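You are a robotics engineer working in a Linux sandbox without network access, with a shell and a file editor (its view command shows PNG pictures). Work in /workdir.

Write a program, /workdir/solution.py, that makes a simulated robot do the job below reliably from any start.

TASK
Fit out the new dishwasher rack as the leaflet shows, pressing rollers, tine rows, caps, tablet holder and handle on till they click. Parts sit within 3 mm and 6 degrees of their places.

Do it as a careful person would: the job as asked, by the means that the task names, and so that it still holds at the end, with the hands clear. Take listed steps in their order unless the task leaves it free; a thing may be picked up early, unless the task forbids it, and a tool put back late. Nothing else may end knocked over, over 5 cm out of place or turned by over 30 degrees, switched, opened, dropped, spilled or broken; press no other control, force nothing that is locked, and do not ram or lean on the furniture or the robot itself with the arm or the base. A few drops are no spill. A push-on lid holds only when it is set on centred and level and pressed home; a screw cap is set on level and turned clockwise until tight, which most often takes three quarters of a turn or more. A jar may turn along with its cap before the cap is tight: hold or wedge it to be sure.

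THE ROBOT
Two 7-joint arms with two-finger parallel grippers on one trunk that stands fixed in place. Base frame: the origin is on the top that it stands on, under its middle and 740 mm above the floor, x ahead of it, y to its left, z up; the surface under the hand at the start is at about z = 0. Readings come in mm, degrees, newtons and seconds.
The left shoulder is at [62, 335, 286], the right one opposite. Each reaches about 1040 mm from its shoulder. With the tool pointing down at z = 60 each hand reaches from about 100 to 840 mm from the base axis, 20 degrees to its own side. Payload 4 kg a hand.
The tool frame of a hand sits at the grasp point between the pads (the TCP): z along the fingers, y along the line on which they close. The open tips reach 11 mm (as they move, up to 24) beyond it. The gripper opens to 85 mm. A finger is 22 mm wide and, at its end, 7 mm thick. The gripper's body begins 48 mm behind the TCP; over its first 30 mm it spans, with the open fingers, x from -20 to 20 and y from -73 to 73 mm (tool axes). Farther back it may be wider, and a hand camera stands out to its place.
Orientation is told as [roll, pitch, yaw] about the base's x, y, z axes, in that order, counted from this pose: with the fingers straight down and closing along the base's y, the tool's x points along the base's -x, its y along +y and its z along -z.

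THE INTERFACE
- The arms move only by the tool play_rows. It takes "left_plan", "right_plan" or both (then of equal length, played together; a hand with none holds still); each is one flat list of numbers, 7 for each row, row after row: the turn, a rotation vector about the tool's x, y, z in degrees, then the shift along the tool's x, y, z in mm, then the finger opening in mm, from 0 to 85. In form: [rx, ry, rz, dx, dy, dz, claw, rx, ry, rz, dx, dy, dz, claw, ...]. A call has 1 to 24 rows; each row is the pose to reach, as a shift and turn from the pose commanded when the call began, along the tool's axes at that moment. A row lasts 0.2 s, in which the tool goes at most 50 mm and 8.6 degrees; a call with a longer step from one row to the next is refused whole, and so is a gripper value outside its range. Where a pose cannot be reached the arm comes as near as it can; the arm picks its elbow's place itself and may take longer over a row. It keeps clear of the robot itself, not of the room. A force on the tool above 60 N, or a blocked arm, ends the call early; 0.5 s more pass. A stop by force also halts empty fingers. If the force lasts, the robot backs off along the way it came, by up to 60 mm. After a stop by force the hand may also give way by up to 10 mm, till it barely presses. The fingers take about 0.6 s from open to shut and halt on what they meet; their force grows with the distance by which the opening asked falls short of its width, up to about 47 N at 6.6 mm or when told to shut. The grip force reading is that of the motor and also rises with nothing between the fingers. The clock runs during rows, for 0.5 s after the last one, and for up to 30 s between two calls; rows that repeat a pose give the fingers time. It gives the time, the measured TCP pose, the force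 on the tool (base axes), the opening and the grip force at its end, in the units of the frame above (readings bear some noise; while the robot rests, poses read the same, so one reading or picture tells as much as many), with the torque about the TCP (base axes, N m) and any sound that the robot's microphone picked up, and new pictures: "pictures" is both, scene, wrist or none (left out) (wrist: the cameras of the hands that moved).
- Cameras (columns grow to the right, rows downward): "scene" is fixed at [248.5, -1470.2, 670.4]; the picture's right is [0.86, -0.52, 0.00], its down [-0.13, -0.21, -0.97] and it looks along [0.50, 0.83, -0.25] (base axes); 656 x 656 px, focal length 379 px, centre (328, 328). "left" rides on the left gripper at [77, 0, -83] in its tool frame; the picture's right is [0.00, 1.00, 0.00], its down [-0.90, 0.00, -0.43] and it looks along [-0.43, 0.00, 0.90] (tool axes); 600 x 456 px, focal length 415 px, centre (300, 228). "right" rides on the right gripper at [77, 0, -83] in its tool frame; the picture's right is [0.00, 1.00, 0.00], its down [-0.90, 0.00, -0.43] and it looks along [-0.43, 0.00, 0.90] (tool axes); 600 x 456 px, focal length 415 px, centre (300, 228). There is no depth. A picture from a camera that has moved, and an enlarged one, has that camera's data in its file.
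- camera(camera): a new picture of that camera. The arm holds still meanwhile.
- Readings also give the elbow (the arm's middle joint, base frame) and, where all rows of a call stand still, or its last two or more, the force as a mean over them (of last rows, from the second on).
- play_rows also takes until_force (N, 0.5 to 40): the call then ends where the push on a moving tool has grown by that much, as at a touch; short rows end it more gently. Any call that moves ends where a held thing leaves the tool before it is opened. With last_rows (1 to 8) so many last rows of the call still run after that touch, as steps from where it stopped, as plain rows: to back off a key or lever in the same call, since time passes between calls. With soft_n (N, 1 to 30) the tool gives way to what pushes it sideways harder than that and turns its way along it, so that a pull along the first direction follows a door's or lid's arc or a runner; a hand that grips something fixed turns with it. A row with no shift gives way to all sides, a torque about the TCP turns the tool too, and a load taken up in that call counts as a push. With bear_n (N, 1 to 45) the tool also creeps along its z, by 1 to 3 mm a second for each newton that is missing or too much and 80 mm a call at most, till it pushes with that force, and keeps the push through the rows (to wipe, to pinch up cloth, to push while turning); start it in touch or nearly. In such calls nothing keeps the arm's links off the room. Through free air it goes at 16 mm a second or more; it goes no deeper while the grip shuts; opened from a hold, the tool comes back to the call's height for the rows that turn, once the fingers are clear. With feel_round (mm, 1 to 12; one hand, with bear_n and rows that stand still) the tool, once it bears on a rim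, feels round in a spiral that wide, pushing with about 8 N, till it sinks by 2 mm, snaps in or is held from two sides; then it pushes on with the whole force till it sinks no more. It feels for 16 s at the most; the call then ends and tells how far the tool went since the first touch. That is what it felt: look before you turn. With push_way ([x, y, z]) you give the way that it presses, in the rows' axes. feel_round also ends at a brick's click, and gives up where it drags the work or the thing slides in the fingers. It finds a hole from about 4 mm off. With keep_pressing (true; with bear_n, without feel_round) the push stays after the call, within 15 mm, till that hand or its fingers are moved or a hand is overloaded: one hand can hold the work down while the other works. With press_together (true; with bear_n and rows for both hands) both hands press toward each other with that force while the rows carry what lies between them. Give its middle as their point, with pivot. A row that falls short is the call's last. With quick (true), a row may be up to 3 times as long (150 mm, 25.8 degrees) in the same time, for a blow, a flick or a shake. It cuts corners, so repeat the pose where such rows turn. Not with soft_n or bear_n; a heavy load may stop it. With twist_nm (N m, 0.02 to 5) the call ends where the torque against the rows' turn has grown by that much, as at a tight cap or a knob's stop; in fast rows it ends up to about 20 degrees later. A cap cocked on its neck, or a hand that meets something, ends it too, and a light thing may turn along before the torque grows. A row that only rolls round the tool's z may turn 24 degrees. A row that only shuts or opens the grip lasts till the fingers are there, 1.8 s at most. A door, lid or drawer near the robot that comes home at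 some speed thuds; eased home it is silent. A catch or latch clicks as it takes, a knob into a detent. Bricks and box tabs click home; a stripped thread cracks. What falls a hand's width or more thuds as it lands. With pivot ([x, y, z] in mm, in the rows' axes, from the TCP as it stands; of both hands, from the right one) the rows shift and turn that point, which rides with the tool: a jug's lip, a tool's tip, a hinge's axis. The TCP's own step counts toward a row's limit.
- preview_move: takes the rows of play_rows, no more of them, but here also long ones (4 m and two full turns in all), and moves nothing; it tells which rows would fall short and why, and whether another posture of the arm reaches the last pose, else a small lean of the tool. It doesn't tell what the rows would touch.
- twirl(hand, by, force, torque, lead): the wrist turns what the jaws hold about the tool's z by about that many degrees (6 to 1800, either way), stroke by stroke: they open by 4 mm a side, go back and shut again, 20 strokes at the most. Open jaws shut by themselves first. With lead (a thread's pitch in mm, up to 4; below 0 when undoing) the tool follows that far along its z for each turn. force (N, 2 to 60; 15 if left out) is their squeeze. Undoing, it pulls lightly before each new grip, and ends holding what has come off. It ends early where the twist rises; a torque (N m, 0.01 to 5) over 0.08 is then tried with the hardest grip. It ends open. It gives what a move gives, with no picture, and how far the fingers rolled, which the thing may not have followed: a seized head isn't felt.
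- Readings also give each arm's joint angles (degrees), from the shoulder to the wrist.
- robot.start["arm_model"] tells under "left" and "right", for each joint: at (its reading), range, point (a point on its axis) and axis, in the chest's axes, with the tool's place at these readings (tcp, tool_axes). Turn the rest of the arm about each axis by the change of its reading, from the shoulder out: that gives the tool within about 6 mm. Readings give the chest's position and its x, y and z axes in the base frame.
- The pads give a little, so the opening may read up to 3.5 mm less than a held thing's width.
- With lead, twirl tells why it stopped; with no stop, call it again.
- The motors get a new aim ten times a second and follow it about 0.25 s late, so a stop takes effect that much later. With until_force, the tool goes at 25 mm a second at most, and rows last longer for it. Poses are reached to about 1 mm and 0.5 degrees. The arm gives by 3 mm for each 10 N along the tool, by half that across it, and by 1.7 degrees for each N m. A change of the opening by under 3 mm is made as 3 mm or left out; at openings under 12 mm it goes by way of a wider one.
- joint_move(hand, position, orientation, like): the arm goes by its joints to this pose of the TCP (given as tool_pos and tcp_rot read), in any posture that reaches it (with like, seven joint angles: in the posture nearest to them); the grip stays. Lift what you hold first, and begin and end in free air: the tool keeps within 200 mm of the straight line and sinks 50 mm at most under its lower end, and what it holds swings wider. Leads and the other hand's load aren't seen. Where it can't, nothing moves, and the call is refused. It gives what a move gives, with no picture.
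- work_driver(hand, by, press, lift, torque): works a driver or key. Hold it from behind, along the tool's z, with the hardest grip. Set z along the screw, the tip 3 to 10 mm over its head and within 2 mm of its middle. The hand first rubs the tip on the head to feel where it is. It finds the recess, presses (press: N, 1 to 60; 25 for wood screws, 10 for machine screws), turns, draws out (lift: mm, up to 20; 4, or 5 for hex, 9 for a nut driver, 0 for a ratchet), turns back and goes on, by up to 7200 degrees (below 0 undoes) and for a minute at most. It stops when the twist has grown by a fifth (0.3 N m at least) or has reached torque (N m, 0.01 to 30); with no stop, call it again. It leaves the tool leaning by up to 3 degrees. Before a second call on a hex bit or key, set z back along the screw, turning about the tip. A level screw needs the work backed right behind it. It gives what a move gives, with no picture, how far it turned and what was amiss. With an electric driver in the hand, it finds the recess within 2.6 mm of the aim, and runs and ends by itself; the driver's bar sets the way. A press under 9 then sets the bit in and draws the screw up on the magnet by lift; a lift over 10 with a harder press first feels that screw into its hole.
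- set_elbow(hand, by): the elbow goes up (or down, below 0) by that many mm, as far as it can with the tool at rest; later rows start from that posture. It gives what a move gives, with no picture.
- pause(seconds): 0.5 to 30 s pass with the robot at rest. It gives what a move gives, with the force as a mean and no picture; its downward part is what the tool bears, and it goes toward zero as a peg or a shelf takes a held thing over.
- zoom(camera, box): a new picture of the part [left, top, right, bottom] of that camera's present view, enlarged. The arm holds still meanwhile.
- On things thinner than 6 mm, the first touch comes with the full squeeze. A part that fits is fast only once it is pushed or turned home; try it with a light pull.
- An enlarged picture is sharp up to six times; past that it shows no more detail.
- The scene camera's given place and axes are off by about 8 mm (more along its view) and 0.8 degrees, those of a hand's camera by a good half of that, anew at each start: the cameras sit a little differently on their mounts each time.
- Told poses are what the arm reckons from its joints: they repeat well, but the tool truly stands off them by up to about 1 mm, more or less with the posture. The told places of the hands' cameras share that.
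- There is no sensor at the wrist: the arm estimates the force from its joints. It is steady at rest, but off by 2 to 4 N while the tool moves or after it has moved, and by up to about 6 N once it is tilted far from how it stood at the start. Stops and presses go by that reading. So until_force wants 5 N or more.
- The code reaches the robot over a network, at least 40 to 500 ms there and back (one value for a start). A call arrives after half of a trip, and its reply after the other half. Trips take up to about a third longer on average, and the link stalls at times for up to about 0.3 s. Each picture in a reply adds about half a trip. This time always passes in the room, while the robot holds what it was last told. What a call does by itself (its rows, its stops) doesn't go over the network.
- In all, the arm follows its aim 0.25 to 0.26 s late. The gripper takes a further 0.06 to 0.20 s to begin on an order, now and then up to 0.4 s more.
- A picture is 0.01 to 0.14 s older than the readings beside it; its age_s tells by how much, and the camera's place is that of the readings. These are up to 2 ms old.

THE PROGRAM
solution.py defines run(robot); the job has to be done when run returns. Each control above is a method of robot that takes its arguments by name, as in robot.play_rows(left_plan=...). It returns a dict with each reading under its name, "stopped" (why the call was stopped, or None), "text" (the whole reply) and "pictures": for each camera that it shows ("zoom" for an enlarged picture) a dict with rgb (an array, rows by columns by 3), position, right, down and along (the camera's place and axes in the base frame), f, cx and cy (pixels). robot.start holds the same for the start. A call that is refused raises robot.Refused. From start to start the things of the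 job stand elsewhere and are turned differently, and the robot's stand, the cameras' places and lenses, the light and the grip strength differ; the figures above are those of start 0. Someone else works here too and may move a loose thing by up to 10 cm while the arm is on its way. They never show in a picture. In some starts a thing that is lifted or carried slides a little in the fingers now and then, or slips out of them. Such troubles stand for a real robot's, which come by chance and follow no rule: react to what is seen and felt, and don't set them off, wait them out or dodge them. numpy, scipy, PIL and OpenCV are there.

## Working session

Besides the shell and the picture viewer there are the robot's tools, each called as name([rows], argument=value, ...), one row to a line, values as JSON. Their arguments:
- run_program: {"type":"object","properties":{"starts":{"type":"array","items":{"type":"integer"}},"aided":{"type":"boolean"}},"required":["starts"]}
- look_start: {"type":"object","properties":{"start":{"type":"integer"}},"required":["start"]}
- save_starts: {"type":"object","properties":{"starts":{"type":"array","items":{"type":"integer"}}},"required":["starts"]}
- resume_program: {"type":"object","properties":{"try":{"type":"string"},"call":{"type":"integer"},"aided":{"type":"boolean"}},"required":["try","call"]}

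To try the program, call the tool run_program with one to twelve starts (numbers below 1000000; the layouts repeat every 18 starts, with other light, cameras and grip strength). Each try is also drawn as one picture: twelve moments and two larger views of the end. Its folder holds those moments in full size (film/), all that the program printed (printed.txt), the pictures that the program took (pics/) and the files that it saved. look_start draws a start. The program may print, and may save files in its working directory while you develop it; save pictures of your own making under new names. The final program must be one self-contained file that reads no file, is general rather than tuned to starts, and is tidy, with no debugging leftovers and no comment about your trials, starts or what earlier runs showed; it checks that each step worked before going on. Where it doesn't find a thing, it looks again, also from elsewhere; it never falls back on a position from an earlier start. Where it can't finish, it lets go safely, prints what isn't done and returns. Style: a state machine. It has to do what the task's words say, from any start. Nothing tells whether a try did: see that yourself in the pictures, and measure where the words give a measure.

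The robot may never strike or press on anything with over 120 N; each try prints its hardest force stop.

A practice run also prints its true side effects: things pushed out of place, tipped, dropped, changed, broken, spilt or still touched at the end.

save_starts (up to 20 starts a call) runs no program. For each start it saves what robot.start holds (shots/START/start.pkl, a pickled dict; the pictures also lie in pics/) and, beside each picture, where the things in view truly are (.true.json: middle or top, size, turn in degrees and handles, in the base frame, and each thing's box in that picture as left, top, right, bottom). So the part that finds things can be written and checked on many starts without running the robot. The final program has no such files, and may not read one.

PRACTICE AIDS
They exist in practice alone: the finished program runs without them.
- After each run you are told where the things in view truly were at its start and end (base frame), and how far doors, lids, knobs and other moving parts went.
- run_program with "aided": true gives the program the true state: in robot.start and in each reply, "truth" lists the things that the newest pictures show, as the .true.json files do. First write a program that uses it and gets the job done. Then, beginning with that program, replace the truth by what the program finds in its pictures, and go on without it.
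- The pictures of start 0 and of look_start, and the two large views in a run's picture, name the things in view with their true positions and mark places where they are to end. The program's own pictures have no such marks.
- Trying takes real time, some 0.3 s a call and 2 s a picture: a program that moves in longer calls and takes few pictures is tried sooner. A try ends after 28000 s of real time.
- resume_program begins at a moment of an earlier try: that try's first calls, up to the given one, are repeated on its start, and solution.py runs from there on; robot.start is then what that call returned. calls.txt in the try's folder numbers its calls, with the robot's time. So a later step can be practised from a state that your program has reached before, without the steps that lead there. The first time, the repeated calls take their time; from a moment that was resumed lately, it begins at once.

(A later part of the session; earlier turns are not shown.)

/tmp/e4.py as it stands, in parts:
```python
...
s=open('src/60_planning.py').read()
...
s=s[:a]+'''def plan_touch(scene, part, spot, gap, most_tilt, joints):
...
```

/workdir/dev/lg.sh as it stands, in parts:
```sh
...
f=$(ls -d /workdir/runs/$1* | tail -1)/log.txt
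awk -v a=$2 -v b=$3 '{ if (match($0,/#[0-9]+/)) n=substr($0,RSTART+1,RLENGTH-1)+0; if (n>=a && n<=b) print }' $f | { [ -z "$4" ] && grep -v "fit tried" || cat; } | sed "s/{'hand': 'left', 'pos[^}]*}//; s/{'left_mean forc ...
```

```bash
cd /workdir && grep -n "fitted a cutlery" runs/034_start61/log.txt; n=$(grep -n "fitted a cutlery holder" runs/034_start61/log.txt | cut -d: -f1); tail -n +$n runs/034_start61/log.txt | grep -v "fit tried" | sed "s/{'hand': 'left', 'pos[^}]*}//; s/{'left_mean force.*//; s/{'until_force': \([0-9]*\).0}/u\1/; s/ \+/ /g" | cut -c1-200 | head -90; ls runs/034_start61
```

```text
1963:>>> fitted a cutlery holder
2051:>>> fitted a cutlery divider
>>> fitted a cutlery holder
 truth cutlery holder [-0.6 -0.1 0.5] 0 mine 3 [10.0, 72.0]
== choose #1153 t=2244 cpu=114
== inspect #1153 t=2244 cpu=114
 #1154 play n=2 p[449.2 439.6 142.5] F[-2.5 1.1 -0.8] w85.3/0 
 #1155 join n=0 p[478.7 528.9 137.2] F[-2.7 0.1 0.8] w85.3/0 
 #1156 join n=0 p[557.7 556.6 130. ] F[-1.9 -0.8 0.3] w85.3/0 
 #1157 join n=0 p[692.9 644.8 155.7] F[-0.6 0.6 -0.5] w85.3/0 
 #1158 play u7 n=4 p[693.3 644.9 142. ] F[ 0.4 1.1 -1.3] w85.3/0 
 #1159 camera
 #1160 play n=2 p[693. 644.7 153.7] F[ 0.6 0.2 -0.2] w85.3/0 
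 #1161 join n=0 p[686.3 679. 137.3] F[-0.1 -0.1 -0.9] w85.3/0 
 #1162 join n=0 p[660.4 662.7 129.1] F[-1.9 -0.5 0.6] w85.3/0 
 #1163 join n=0 p[635.4 552.6 129.3] F[-0.9 2. 0.1] w85.3/0 
 #1164 play u7 n=5 p[634.6 553.6 112.7] F[-1.7 1.1 0. ] w85.3/0 
 #1165 camera
 fit level cutlery divider sup 0.98 n254 d[ 0. 0. -0. 0. -0. 0.] at[723. 588.4 44.9] 
 fit level cutlery divider sup 0.98 n254 d[-0. 0. -0. 0. 0. -0.] at[723. 588.4 45. ] 
 truth cutlery divider [-0. 0.4 -0. ] 0 mine 0 [4.0, 86.0]
== prepare #1165 t=2269 cpu=115
 plan S0.2 h1 7u/0>4u/0 g24,24 part-in-tool [ 0. -0. 21.] pick [720.4 587.6 93.8] place [501.6 490.7 103.4]
== grasp #1165 t=2269 cpu=120
 #1166 play n=2 p[634.6 553.7 123.7] F[-2. 2.1 -1.8] w85.3/0 
 #1167 join n=0 p[701.8 582.5 124.8] F[-2.5 0.8 -1.4] w85.3/0 
 #1168 join n=0 p[742.3 599.3 123.2] F[-2.6 0.7 -0.1] w85.3/0 
 #1169 join n=0 p[749.7 601.5 120.9] F[-2.3 1.1 0.4] w85.3/0 
 #1170 join n=0 p[720.6 587.7 153.6] F[-0.5 -0.9 -0.2] w85.3/0 
 #1171 camera
 fit grasp cutlery divider sup 0.91 n106 d[ 0.2 0.1 -0.1 0.1 -0.2 0. ] at[723.1 588.4 44.9] 
 #1172 play n=1 p[720.6 587.7 153.1] F[-0.6 -1. -0.3] w23.8/0 
 #1173 play u7 n=8 p[719.5 587. 119. ] F[-0.7 -0.5 -0.4] w23.8/0 
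 #1174 play u7 n=8 p[720.4 587.3 94.1] F[-1.3 0.1 0.1] w23.8/0 
 #1175 play n=2 p[720.4 587.3 94. ] F[-1.3 0.1 0. ] w23.8/0 
 #1176 play n=1 p[720.4 587.4 94. ] F[-1.2 0.1 0.1] w15.8/28 
 #1177 play u15 n=4 p[720.5 587.8 108.5] F[-1.1 0.4 -0.8] w15.8/29 
== carry #1177 t=2296 cpu=120
 #1178 play n=3 p[720.4 587.9 192. ] F[-2.1 -1.1 -0.1] w15.8/29 
 #1179 join n=0 p[625.6 545.2 192.9] F[-2.5 -1. 0.7] w15.8/28 
 #1180 join n=0 p[500.9 490.2 193.4] F[-1.1 -0.6 -1.2] w15.8/28 
 #1181 play u7 n=3 p[501.6 491.4 186.9] F[-0.9 0.3 -0.1] w15.8/29 
 #1182 camera
 fit held cutlery divider sup 0.96 n78 d[-0.3 0.6 0.5 -0.1 0.1 -0. ] at[-4. 0.5 49.2] 
 fit follow rack sup 0.89 n629 d[ 0.2 0.4 -0.2 0. 0. -0.1] at[458.2 400.8 43.8] 
== align #1182 t=2304 cpu=120
 #1183 play u7 n=5 p[502.7 491.2 170.6] F[-0.7 0.2 1.1] w15.8/29 
 #1184 camera
 fit held cutlery divider sup 0.96 n78 d[-0.4 0.6 0.5 -0.1 0. 0.1] at[-4.1 0.5 49.2] 
 fit follow rack sup 0.89 n568 d[-0.1 -0.1 0.2 0. 0. 0. ] at[458.1 400.7 44.2] 
 fit follow_part cutlery holder sup 0.74 n37 d[ 1.1 0.9 0. -0. 0. 0.6] at[502.6 491.2 41.7] 
== ease_in #1184 t=2306 cpu=120
 #1185 play n=5 p[499. 482.6 171. ] F[-1.7 1.9 -0.1] w15.5/28 
 #1186 play n=2 p[499. 482.7 170.9] F[-1.7 1.9 -0.1] w15.5/28 
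 #1187 play n=2 p[498.2 483.1 170.7] F[-0.8 0.2 -0.4] w15.5/28 
 #1188 play u7 n=7 p[498.8 482.4 162.6] F[-2.3 1. -0.8] w15.5/28 
 #1189 play n=5 p[498.5 477.4 162.2] F[-1.5 0.6 -1. ] w15.5/28 
 #1190 play u12 n=11 p[502.9 490.1 160.6] F[-1.6 -2.1 0.3] w15.5/28 
 #1191 play n=2 p[502.9 493.1 159.8] F[-1.5 0.3 -0.6] w15.5/28 
 #1192 play u7 n=21 p[503.2 492.5 105. ] F[-1.1 -0.1 3.1] w15.5/28 {'stopped': "stopped in row 21 (left hand): the force on the tool changed by as much as was asked; the commanded pose now lies on the
== judge #1192 t=2323 cpu=120
 #1193 camera
 fit follow rack sup 0.85 n270 d[-0. 0. 0.2 -0.1 0. -0. ] at[458. 400.7 44.2] 
 off goal j [ 0.1 -0.3 1. 0.4 0.2 0. ] 
== release #1193 t=2323 cpu=120
 #1194 play n=1 p[503.1 492.5 105. ] F[-0.7 0.2 2.4] w24.5/0 
 #1195 play n=5 p[503.3 492.7 130.2] F[-0.9 1.1 0.6] w24.5/0 
 #1196 play n=3 p[502.5 492.8 165.5] F[-1.1 0.6 -0.8] w24.5/0 
 #1197 play n=1 p[502.5 492.8 165.1] F[-1.1 0.6 -0.8] w85.3/0 
== verify #1197 t=2329 cpu=120
 #1198 join n=0 p[438.4 493.7 141.9] F[-2. -0.5 0.6] w85.3/0 
 #1199 join n=0 p[451.7 441.7 147.3] F[-2.6 0.6 0.1] w85.3/0 
 #1200 camera
 #1201 join n=0 p[398.9 531.9 161. ] F[-1.3 -0.4 1.1] w85.3/0 
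 #1202 join n=0 p[400.3 523.9 148.9] F[-2.2 0.3 0.5] w85.3/0 
 #1203 join n=0 p[506.6 554.5 153.7] F[-0.8 -1.1 -0.1] w85.3/0 
 #1204 camera
 fit follow rack sup 0.77 n1072 d[-0.2 -0.3 -0. 0.2 0.1 0.1] at[457.9 400.2 44. ] 
 fit verify cutlery divider sup 0.85 n30 d[-1.1 -0.1 0.4 0.8 -1.9 0. ] at[500.7 490.9 55.1] 
 truth cutlery divider [-0.3 -0.1 0.1] 0 mine 1 [14.0, 96.0]
== count #1204 t=2348 cpu=121
>>> fitted a cutlery divider
 truth cutlery divider [-0.3 -0.1 0.1] 0 mine 1 [14.0, 96.0]
== choose #1204 t=2348 cpu=121
== inspect #1204 t=2348 cpu=121
 #1205 play n=2 p[506.6 554.5 156.3] F[ 0.1 -2. -1.5] w85.3/0 
 #1206 join n=0 p[437.3 279.4 135.1] F[-1. 0.8 -0.2] w85.3/0 
 #1207 join n=0 p[220.2 165.7 132.2] F[-1.9 -0.6 0.4] w85.3/0 
 #1208 play u7 n=6 p[220.1 165.8 110.5] F[-1. -0.2 1.3] w85.3/0 
 #1209 camera
 #1210 play n=2 p[220.4 166. 133.3] F[-0.1 -0.4 -0.7] w85.3/0 
 #1211 join n=0 p[231.9 94.6 131.5] F[-2.5 -0.1 0.2] w85.3/0 
calls.txt
film
film.png
log.txt
pics
printed.txt
rec.pkl
solution.py
```

View /workdir/runs/034_start61/film.png

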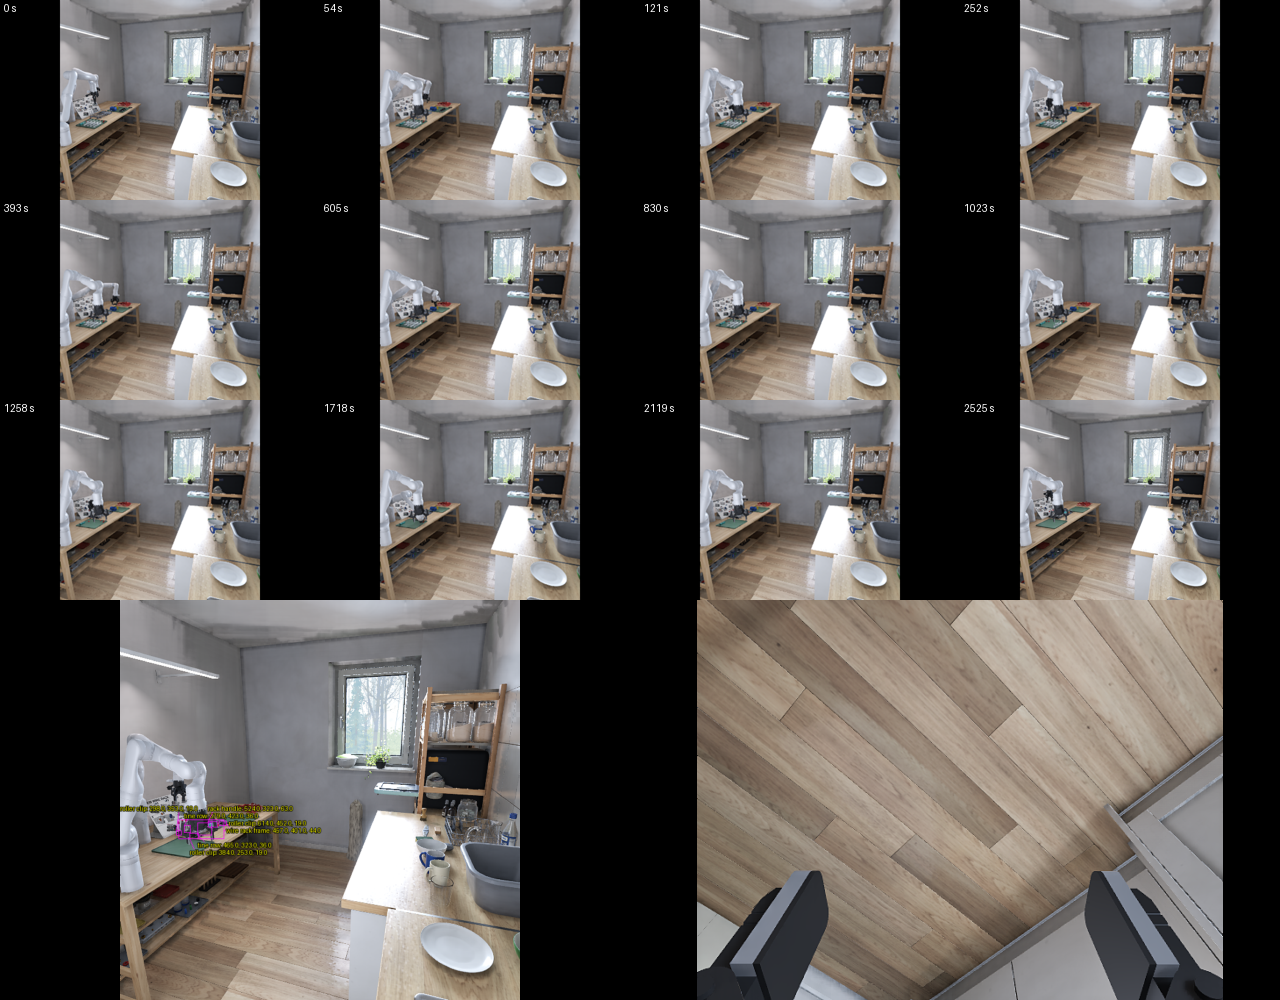

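```bash
cd /workdir && tail -42 runs/034_start61/log.txt | sed "s/{'hand': 'left', 'pos[^}]*}//; s/{'left_mean force.*//; s/{'until_force': \([0-9]*\).0}/u\1/; s/ \+/ /g" | cut -c1-170 | grep -v "roller\|prong\|tine"; cat dev/show.py; cat src/30_vision.py
```

```text
 #1276 camera
 fit follow rack sup 0.88 n2474 d[ 0. -0. 0.2 0. -0. -0. ] at[457.8 400.6 44.2] 
 #1277 join n=0 p[356.8 317.5 179.1] F[-1.8 0.5 -0.2] w85.3/0 
 #1278 join n=0 p[315.8 306.4 137.9] F[-2.5 -0.4 -0.1] w85.3/0 
 #1279 join n=0 p[271.8 304. 140.6] F[-3.7 0.2 0.2] w85.3/0 
 #1280 play u7 n=9 p[271.8 304.5 102.8] F[-2. 1. 1.1] w85.3/0 
 #1281 camera
 #1282 play n=2 p[271.4 304.4 140.1] F[-2.5 0.1 -0.3] w85.3/0 
 #1283 join n=0 p[227.9 352.4 139.6] F[-1.1 -0.5 0.1] w85.3/0 
 #1284 join n=0 p[311.3 391.6 129.6] F[-0.8 0. -0.9] w85.3/0 
 #1285 play u7 n=5 p[310.4 392.2 109.4] F[ 0.4 -0.5 1.3] w85.3/0 
 #1286 camera
 #1287 play n=2 p[310.6 392.3 124.7] F[-0.1 -0.4 -0.3] w85.3/0 
 #1288 join n=0 p[342. 392.3 168. ] F[-2.6 0.9 -0.2] w85.3/0 
 #1289 camera
 #1290 join n=0 p[325.3 410.1 164.3] F[-1.4 0.1 -0.2] w85.3/0 
 #1291 join n=0 p[318.9 426.2 166.7] F[-1.4 -0.7 0. ] w85.3/0 
 #1292 join n=0 p[321.5 449.7 173.7] F[ 0. -0.4 -0.3] w85.3/0 
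 #1293 camera
 fit is_home tablet holder sup 0.95 n94 d[ 1.1 0.1 -0.8 -0. -1.4 0. ] at[567.1 415.8 23.3] 
 fit is_home cutlery holder sup 0.95 n197 d[ 2.6 1.2 -0.5 1.8 -3.5 -0.4] at[503.2 491.2 41.3] 
 fit is_home cutlery divider sup 0.79 n24 d[ 0.8 -0.4 -0.3 -0.2 -0.4 0. ] at[501.3 491. 54.8] 
 fit is_home handle sup 0.95 n112 d[-0.1 0.1 -1.5 1.4 1.1 -0. ] at[525. 322.9 61.7] 
== finish #1293 t=2522 cpu=127
>>> the rack is fitted out
 #1294 play n=5 p[320.9 449.5 250.1] F[-0.6 0.5 -1.2] w85.3/0 
exec(open('/workdir/dev/lib.py').read())
run=Run(sys.argv[1]); ims=[]; mode=sys.argv[2]
for n in map(int,sys.argv[3:]):
    V,S,part,held=run.load(n); v=[v for v in V if v.n==n][0]
    tgt=held if held and run.rec(n)['state'] not in('grasp','release','verify','inspect') else part
    if mode=='full': im=draw(v,[b for b in [S.rack,*S.loose,*S.fitted]+([tgt] if tgt and tgt not in S.loose+S.fitted else [])])
    elif mode=='raw': im=draw(v,[])
    elif mode=='rawpart':
        px,_=v.project(apply(v.place(tgt),tgt.shape.skin)); lo=np.maximum(px.min(0)-30,0).astype(int); hi=(px.max(0)+30).astype(int); im=draw(v,[],(),3,(*lo,*hi))
    else: im=around(v,tgt,3,30,[b for b in S.bodies(S.trays) if b is not part])
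    im=np.ascontiguousarray(im); cv2.putText(im,str(n),(5,18),0,.6,(255,255,255),2); ims.append(im)
cv2.imwrite('/tmp/s.png',sheet(ims,1800))


# ---------------------------------------------------------------- seeing

def ramp(v, low, high):
    return np.clip((v - low) / (high - low), 0, 1)


# For each colour: the ranges of log(red / green), log(green / blue) and brightness, each with soft ends.
ANY = (-999, -998, 998, 999)
COLOURS = {
    "grey": ((-0.14, -0.07, 0.06, 0.11), (-0.25, -0.15, 0.03, 0.10), (30, 60, 998, 999)),
    "white": ((-0.13, -0.06, 0.06, 0.10), (-0.12, -0.05, 0.07, 0.13), (70, 125, 998, 999)),
    "black": ((-0.14, -0.08, 0.08, 0.13), (-0.28, -0.19, 0.07, 0.11), (-2, -1, 90, 170)),
    "red": ((0.22, 0.42, 9, 10), (-0.3, -0.15, 0.19, 0.28), ANY),
    "orange": ((0.22, 0.36, 0.95, 1.1), (0.18, 0.30, 9, 10), ANY),
    "yellow": ((-0.15, -0.03, 0.24, 0.34), (0.32, 0.48, 9, 10), ANY),
    "teal": ((-9, -8, -0.40, -0.27), (-0.2, -0.08, 0.12, 0.2), ANY),
    "blue": (ANY, (-9, -8, -0.28, -0.14), ANY),
    "green": ((-0.42, -0.32, -0.06, 0.0), (0.02, 0.08, 0.3, 0.4), ANY),
    "wood": ((0.02, 0.06, 0.32, 0.40), (0.06, 0.10, 0.42, 0.50), (60, 90, 998, 999)),
}
WOOD = np.array([172.0, 147.0, 118.0])


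def likeness(rgb, colour):
    """From 0 to 1, how well each pixel suits a colour. Black may take on a tint from its surroundings."""
    red, green, blue = np.moveaxis(np.log(np.maximum(rgb, 0) + (40 if colour == "black" else 8)), -1, 0)
    suits = 1.0
    for value, (a, b, c, d) in zip((red - green, green - blue, rgb.mean(-1)), COLOURS[colour]):
        suits = suits * np.minimum(ramp(value, a, b), ramp(value, d, c))
    return suits


def on_bench(points):
    local = (points @ BENCH_AXES)[..., :2]
    return ((local > BENCH_LOW) & (local < BENCH_HIGH)).all(-1)


def silhouette(hulls, size):
    """A picture, from 0 to 1, of convex pieces that are given by their pixels."""
    canvas = np.zeros((size[1], size[0]), np.uint8)
    for hull in np.round(np.clip(hulls, -2e4, 2e4) * 16).astype(np.int32):
        cv2.fillConvexPoly(canvas, cv2.convexHull(hull), 1, cv2.LINE_8, 4)
    return canvas.astype(np.float32)


def match_outline(evidence, stencil, blur):
    """At each place, how well the evidence fills the stencil and ends at its border: 1 is best."""
    kernel = stencil - cv2.GaussianBlur(stencil, (0, 0), blur)
    return cv2.matchTemplate(evidence, kernel / (kernel * stencil).sum(), cv2.TM_CCORR)


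def hidden_from(eye, points, things):
    """Which points lie behind any of the things, each of which is a shape and its pose."""
    hidden, rays, grow = np.zeros(len(points), bool), unit(points - eye), 0.8
    for shape, place in things:
        back, middle = inverse(place), apply(place, shape.middle) - eye
        near = ~hidden & (np.linalg.norm(np.cross(rays, middle), axis=1) < shape.reach + grow)
        if near.any():
            hidden[near] = shape.entries(apply(back, eye), apply(back, points[near]), -grow).min(0) < 1
    return hidden


def disc(radius):
    return cv2.getStructuringElement(cv2.MORPH_ELLIPSE, (2 * round(radius) + 1,) * 2)


class Camera:
    """The hand camera: its pose in the tool frame as told and as measured, its lens's scale and its colour cast."""

    def __init__(self, mount):
        self.told, self.mount = mount, mount
        self.lens, self.cast = 1.0, np.ones(3, np.float32)

    def balance(self, views):
        """Takes the colour cast from the bench's wood."""
        pixels = np.vstack([view.rgb[::4, ::4].reshape(-1, 3) for view in views])
        cast = np.median(pixels[likeness(pixels, "wood") > 0.5], 0) / WOOD
        self.cast = (cast / cast.mean()).astype(np.float32)


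def picture_pose(picture):
    axes = np.column_stack([picture["right"], picture["down"], picture["along"]])
    return pose(picture["position"], Rotation.from_matrix(axes).as_matrix())


class View:
    """One picture, with the pose of the tool that it was taken from, and the fingers and their load in front."""

    def __init__(self, picture, camera, gap, held=None):
        self.camera = camera
        self.told = self.tool = picture_pose(picture) @ inverse(camera.told)
        self.rgb = cv2.GaussianBlur(picture["rgb"].astype(np.float32), (0, 0), 0.7)
        self.focal, self.centre = picture["f"], np.array([picture["cx"], picture["cy"]]) - 0.5
        self.size = np.array(self.rgb.shape[1::-1])
        self.foreground = [Body("fingers", finger_shape(round(gap)), np.eye(4), in_hand=True)] + ([held] if held else [])

    @property
    def f(self):
        return self.focal * self.camera.lens

    def eye(self):
        return self.tool @ self.camera.mount

    def place(self, body):
        return self.tool @ body.pose if body.in_hand else body.pose

    def project(self, points):
        local = apply(inverse(self.eye()), points)
        depth = np.maximum(local[..., 2], 1.0)
        return local[..., :2] / depth[..., None] * self.f + self.centre, depth

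    def inside(self, pixels, border=2):
        return ((pixels > border) & (pixels < self.size - 1 - border)).all(-1)

    def rays(self, pixels):
        flat = (np.asarray(pixels, float) - self.centre) / self.f
        return np.concatenate([flat, np.ones_like(flat[..., :1])], -1) @ self.eye()[:3, :3].T

    def on_level(self, pixels, height):
        """Where the rays through these pixels meet a level plane."""
        rays, origin = self.rays(pixels), self.eye()[:3, 3]
        return origin + rays * ((height - origin[2]) / np.minimum(rays[..., 2:], -1e-3))

    def colours(self, pixels):
        """The colours, freed of the cast, at a 2-d array of pixels."""
        found = cv2.remap(self.rgb, pixels.astype(np.float32), None, cv2.INTER_LINEAR, borderMode=cv2.BORDER_REPLICATE)
        return found / self.camera.cast

    def suits(self, colour):
        return likeness(self.rgb / self.camera.cast, colour).astype(np.float32)

    def covered(self, bodies, grow=0.0):
        """The pixels that the bodies take up, and those within so many pixels of them."""
        hulls = [self.project(apply(self.place(body), body.shape.corners)) for body in bodies]
        mask = silhouette([h for pixels, depth in hulls for h in pixels[depth.max(1) > 1]] or np.zeros((0, 1, 2)), self.size)
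        return cv2.dilate(mask, disc(grow)) > 0

    def hidden(self, points, bodies):
        return hidden_from(self.eye()[:3, 3], points, [(body.shape, self.place(body)) for body in bodies])

    def shows(self, body, others):
        """The share of a body that lies in the picture with nothing before it."""
        points = apply(self.place(body), body.shape.skin[::max(1, len(body.shape.skin) // 60)])
        others = [other for other in [*others, *self.foreground] if other is not body]
        return (self.inside(self.project(points)[0]) & ~self.hidden(points, others)).mean()

    def unevenness(self, body, mark, others):
        """How uneven the light is within a mark on a body, or None if the view does not show the mark."""
        centre, normal, radius, _ = mark
        place, ticks = self.place(body), np.linspace(-1, 1, 13)
        grid = np.array([(a, b, 1) for a in ticks for b in ticks if a * a + b * b < 1.1])
        points = apply(place, centre + radius * grid[:, :2] @ frame_along(normal)[:, :2].T)
        pixels = self.project(points)[0]
        clear = self.inside(pixels) & ~self.hidden(points, [*others, *self.foreground])
        if clear.mean() < 0.7 or unit(self.eye()[:3, 3] - apply(place, centre)) @ place[:3, :3] @ normal < 0.3:
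            return None
        light = self.colours(pixels[None, clear]).sum(-1)[0]
        return (light - grid[clear] @ np.linalg.lstsq(grid[clear], light, rcond=None)[0]).std() / (light.mean() + 30)


def merit(body, views, others):
    """How well a fitted pose suits the views: by the outline, the creases, and holes and closed faces where they belong."""
    found = {True: [], False: []}
    for view, mark in itertools.product(views, body.shape.marks):
        value = view.unevenness(body, mark, others)
        found[mark[3]] += [] if value is None else [value]
    holes, faces = (np.mean(found[is_hole] or [0.08]) for is_hole in (True, False))
    return body.support * min(body.seen / 15, 1) + 0.25 * body.creases + float(np.clip(holes - faces, -0.2, 0.2))


class Body:
    """A shape at a pose, in the base frame or in the hand. A fit holds it near its anchor, by its spread."""

    def __init__(self, kind, shape, where, spread=None, in_hand=False):
        self.kind, self.shape, self.in_hand = kind, shape, in_hand
        self.support, self.creases, self.seen = 0.0, 0.0, 0
        self.is_sure, self.is_turned, self.setbacks, self.seat = False, False, 0, None
        self.expect(where, spread)

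    def expect(self, where, spread):
        self.pose = self.anchor = where
        self.spread = None if spread is None else np.r_[spread[:3], np.radians(spread[3:])]

    def middle(self):
        return apply(self.pose, self.shape.middle)

    def skin(self):
        return apply(self.pose, self.shape.skin)

    def distance(self, points):
        return self.shape.distance(apply(inverse(self.pose), points))


class Outline:
    """The edge points of a body that a view shows, and the picture's edges on the lines across them."""

    def __init__(self, view, body, others, reach):
        self.view, self.body, shape, place = view, body, body.shape, view.place(body)
        eye = apply(inverse(place), view.eye()[:3, 3])
        local, out, rim, crease = shape.edge_points(eye)
        ray = unit(local - eye)
        dotted = np.isin(shape.piece, shape.dots)
        shown = (rim | crease) & (np.abs((ray * shape.tangent).sum(1)) < 0.95) & ~(dotted & ((ray * shape.face_a).sum(1) > -0.3))
        index = np.flatnonzero(shown & view.inside(view.project(apply(place, local))[0], 4))
        entries = shape.entries(eye, local[index], 0.15)
        entries[shape.piece[index], np.arange(len(index))] = np.inf
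        index = index[entries.min(0) > 1]
        index = index[~view.hidden(apply(place, local[index]), [b for b in others if b is not body])]
        self.index, self.points = index, apply(place, local[index])
        beside = local[index] + (0.6 + 0.45 * shape.radius[index] * (shape.side[index] == 0))[:, None] * out[index]
        self.dotted = dotted[index]
        self.outer = rim[index] & np.isinf(shape.entries(eye, beside).min(0)) | self.dotted
        self.pixels, depth = view.project(self.points)
        self.scale = view.f / depth
        along, outward = (view.project(apply(place, local[index] + 0.1 * v[index]))[0] - self.pixels
                          for v in (shape.tangent, out))
        self.normal = unit(along[:, ::-1] * [1, -1])
        self.normal *= np.where((self.normal * outward).sum(1) < 0, -1, 1)[:, None]
        self.pull = (self.normal @ view.eye()[:3, :2].T
                     - ((self.pixels - view.centre) * self.normal).sum(1)[:, None] / view.f * view.eye()[:3, 2])
        self.pull *= self.scale[:, None]
        if len(index):
            self.search(reach)

    def search(self, reach):
        """Finds the likeliest edges on each line: their offsets in pixels and their weights."""
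        half = int(min(reach * np.median(self.scale), 90)) + 6
        line = self.pixels[:, None] + np.arange(-half, half + 1)[:, None] * self.normal[:, None]
        aside = 1.3 * self.normal[:, None, ::-1] * [1, -1]
        colour = sum(self.view.colours(line + k * aside) for k in (-1, 0, 1)) / 3
        level = np.sqrt(colour + 6)
        slope = np.zeros(colour.shape[:2])
        slope[:, 1:-1] = np.linalg.norm(level[:, 2:] - level[:, :-2], axis=2)
        own = np.where(self.dotted[:, None], ramp(colour.mean(2), 55, 110), likeness(colour, self.body.shape.colour))
        inner, beyond = np.maximum(np.roll(own, 2, 1), np.roll(own, 3, 1)), np.roll(own, -2, 1)
        fitting = np.where(self.outer[:, None], (0.15 + 0.85 * inner) * (1 - 0.65 * beyond), 0.02 + 0.5 * inner * beyond)
        before, after = np.roll(slope, 1, 1), np.roll(slope, -1, 1)
        weight = slope ** 2 / (slope ** 2 + 0.3) * fitting * (slope >= before) * (slope > after)
        weight[:, :2] = weight[:, -2:] = 0
        weight *= self.view.inside(line, 1)
        offset = np.arange(-half, half + 1) + 0.5 * (after - before) / np.maximum(2 * slope - before - after, 1e-3)
        best = np.argsort(-weight, 1)[:, :5]
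        self.offset, self.weight = np.take_along_axis(offset, best, 1), np.take_along_axis(weight, best, 1)

    def motion(self, centre, axes=np.eye(3)):
        """How far each point moves along its line for a step about this centre, along these axes."""
        return np.hstack([self.pull @ axes, np.cross(self.points - centre, self.pull) @ axes])

    def match(self, moved, width):
        """For points moved by so many pixels: the offset of the edge that each is drawn to, and how firmly."""
        width = np.maximum(width * self.scale, 0.8)
        share = self.weight * np.exp(-0.5 * ((self.offset - moved[:, None]) / width[:, None]) ** 2)
        total = share.sum(1)
        return (share * self.offset).sum(1) / (total + 1e-9), total / (total + 0.15) / np.maximum(width, 0.2 * self.scale) ** 2, total

    def backing(self, moved):
        """For each point of the outer outline, from 0 to 1, how plainly an edge lies there."""
        options = [np.minimum(self.match(moved + swell, 0.35)[2][self.outer] / 0.4, 1) for swell in (-0.5, 0, 0.5)]
        return max(options, key=np.sum)

    def creases(self, moved):
        """The same for each point of the edges within the outline."""
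        return np.minimum(self.match(moved, 0.35)[2][~self.outer] / 0.25, 1)


def fit(views, bodies, others=(), reaches=(3.0, 1.2, 0.6), calibrate=False):
    """Moves the bodies till their outlines lie on the pictures' edges, and notes the support that each has.

    Blur may swell or shrink a whole outline a little, which the fit allows for. With calibrate, the camera's
    mount and lens and the small errors of the arm at each view are found along with the bodies.
    """
    camera = views[0].camera
    mount, size = 6 * len(bodies), 6 * len(bodies) + (7 + 6 * len(views) if calibrate else 0)
    for reach in reaches:
        lines = []
        for v, view in enumerate(views):
            for b, body in enumerate(bodies):
                line = Outline(view, body, [*bodies, *others, *view.foreground], reach)
                if len(line.index) < 6:
                    continue
                rows, eye = np.zeros((len(line.index), size)), view.eye()
                axes = view.tool[:3, :3] if body.in_hand else np.eye(3)
                rows[:, 6 * b:6 * b + 6] = line.motion(view.place(body)[:3, 3], axes)
                if calibrate:
                    rows[:, mount:mount + 6] = -line.motion(eye[:3, 3], view.tool[:3, :3])
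                    rows[:, mount + 6 * v + 6:mount + 6 * v + 12] = -line.motion(view.tool[:3, 3])
                    rows[:, -1] = ((line.pixels - view.centre) * line.normal).sum(1)
                lines.append((line, rows))
        priors = [(difference(body.anchor, body.pose), body.spread) for body in bodies]
        if calibrate:
            priors.append((difference(camera.told, camera.mount), MOUNT_SPREAD))
            priors += [(difference(view.told, view.tool), ARM_SPREAD) for view in views]
            priors.append(([1 - camera.lens], [LENS_SPREAD]))
        home, firmness = np.concatenate([p[0] for p in priors]), np.concatenate([p[1] for p in priors]) ** -2.0
        step = np.zeros(size)
        for width in reach * np.array([0.6, 0.6, 0.45, 0.45, 0.3, 0.3, 0.2, 0.2]):
            normal, right = np.diag(firmness), firmness * home
            for line, rows in lines:
                target, firm, _ = line.match(rows @ step, width)
                firm = firm * min(1.0, 120 / len(firm))
                swell = firm * line.outer / math.sqrt((firm * line.outer).sum() + SWELL_SPREAD ** -2)
                normal = normal + rows.T @ (rows * firm[:, None]) - np.outer(swell @ rows, swell @ rows)
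                right = right + rows.T @ (firm * target) - (swell @ rows) * (swell @ target)
            step = np.linalg.solve(normal, right)
        for b, body in enumerate(bodies):
            body.pose = nudged(body.pose, step[6 * b:6 * b + 6])
            outer, inner = (np.concatenate([np.zeros(3)] + [measure(line, rows @ step) for line, rows in lines if line.body is body])
                            for measure in (Outline.backing, Outline.creases))
            body.support, body.creases, body.seen = float(outer.mean()), float(inner.mean()), len(outer) - 3
        if calibrate:
            camera.mount, camera.lens = nudged(camera.mount, step[mount:mount + 6]), camera.lens + step[-1]
            for v, view in enumerate(views):
                view.tool = nudged(view.tool, step[mount + 6 * v + 6:mount + 6 * v + 12])


LENS_SPREAD, SWELL_SPREAD = 0.01, 0.4
MOUNT_SPREAD = np.r_[4.0, 4.0, 7.0, np.radians([0.6, 0.6, 0.6])]
ARM_SPREAD = np.r_[0.4, 0.4, 0.4, np.radians([0.06, 0.06, 0.06])]
```

```bash
cd /workdir && grep -n "camera" runs/034_start61/log.txt | tail -8; cat dev/lib.py | head -60; python3 dev/show.py 034_start61 rawpart 1200 1204; cp /tmp/s.png /tmp/a.png; python3 dev/show.py 034_start61 part 1200 1204; python3 -c "
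import cv2,numpy as np
a=cv2.imread('/tmp/a.png');b=cv2.imread('/tmp/s.png');w=max(a.shape[1],b.shape[1])
p=lambda x:np.pad(x,((0,0),(0,w-x.shape[1]),(0,0)))
cv2.imwrite('/tmp/s.png',np.vstack([p(a),p(b)]))"
```

```text
2136:    #1251 camera
2140:    #1255 camera
2167:    #1273 camera
2170:    #1276 camera
2178:    #1281 camera
2183:    #1286 camera
2195:    #1289 camera
2199:    #1293 camera
import glob as _g
for f in sorted(_g.glob('/workdir/src/*.py'))+['/workdir/dev/util.py']: exec(compile(open(f).read(),f,'exec'))
def truths(P):
    T={}
    for p in P:
        for t in p['truth'] or []:
            if not any(n==t['name'] and norm(np.subtract(c,t['centre']))<6 for n,c in T): T[t['name'],tuple(t['centre'])]=t
    return list(T.values())
def load(s):
    m,P=pickle.load(open(f'/workdir/data/survey{s}.pkl','rb')); cam=Camera(m); V=[View(p,cam,85) for p in P]; cam.balance(V[:4]); return cam,V,truths(P)
DEG=np.array([1,1,1,57.3,57.3,57.3])
def loadbig(s):
    cam,V,T=load(s); m,tools,r,tr,lf=pickle.load(open(f'/workdir/data/big{s}.pkl','rb')); cam.mount=m
    for v,t in zip(V,tools): v.tool=t
    return cam,V,T,Body('rack',RACK,r,STANDING),[Body('tray',TRAY,p,STANDING) for p in tr],Body('leaflet',LEAFLET,lf,STANDING)
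KINDS={k.name:k for k in LEAFLET_ORDER}
BIG={'rack':RACK,'tray':TRAY,'robot':ROBOT_FEET,'leaflet':LEAFLET}
def body(l):
    if l is None: return None
    n,p,h=l; k=KINDS.get(n); return Body(k or n,k.shape if k else BIG[n],p,LOOSE,h)
class Run:
    def __init__(s,name):
        s.dir=sorted(_g.glob(f'/workdir/runs/{name}*'))[-1]; s.R=pickle.load(open(s.dir+'/rec.pkl','rb'))
        s.files=sorted(_g.glob(s.dir+'/pics/*_left.png'),key=lambda f:int(f.split('/')[-1].split('_')[0]))[1:]
        ns=[int(l.split('#')[1].split()[0]) for l in open(s.dir+'/log.txt') if l.strip().endswith('camera')]
        s.file=dict(zip(ns,s.files[-len(ns):]))
    def rec(s,n): return [r for r in s.R if any(v[0]==n for v in r['views'])][0]
    def load(s,r):
        if isinstance(r,int): r=s.rec(r)
        c=Camera(r['cam'][0]); c.mount,c.lens,c.cast=r['cam'][1:]
        V=[]
        for n,gap,tool in r['views']:
            f=s.file[n]; j=json.load(open(f[:-3]+'json')); j['rgb']=cv2.imread(f)[...,::-1]
            v=View(j,c,gap); v.tool=tool; v.n=n; v.gap=gap; V.append(v)
        big=[body(b) for b in r['big']]; S=Scene(big[0],[b for b in big if b.kind=='tray'],big[-1]); S.loose=[body(b) for b in r['loose']]; S.fitted=[body(b) for b in r['fitted']]
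        for b in S.fitted: b.seat=inverse(S.rack.pose)@b.pose
        part=body(r['part'])
        for b in S.loose+S.fitted:
            if part and b.kind is part.kind and np.allclose(b.pose,part.pose): part=b
        return V,S,part,body(r['held'])
```

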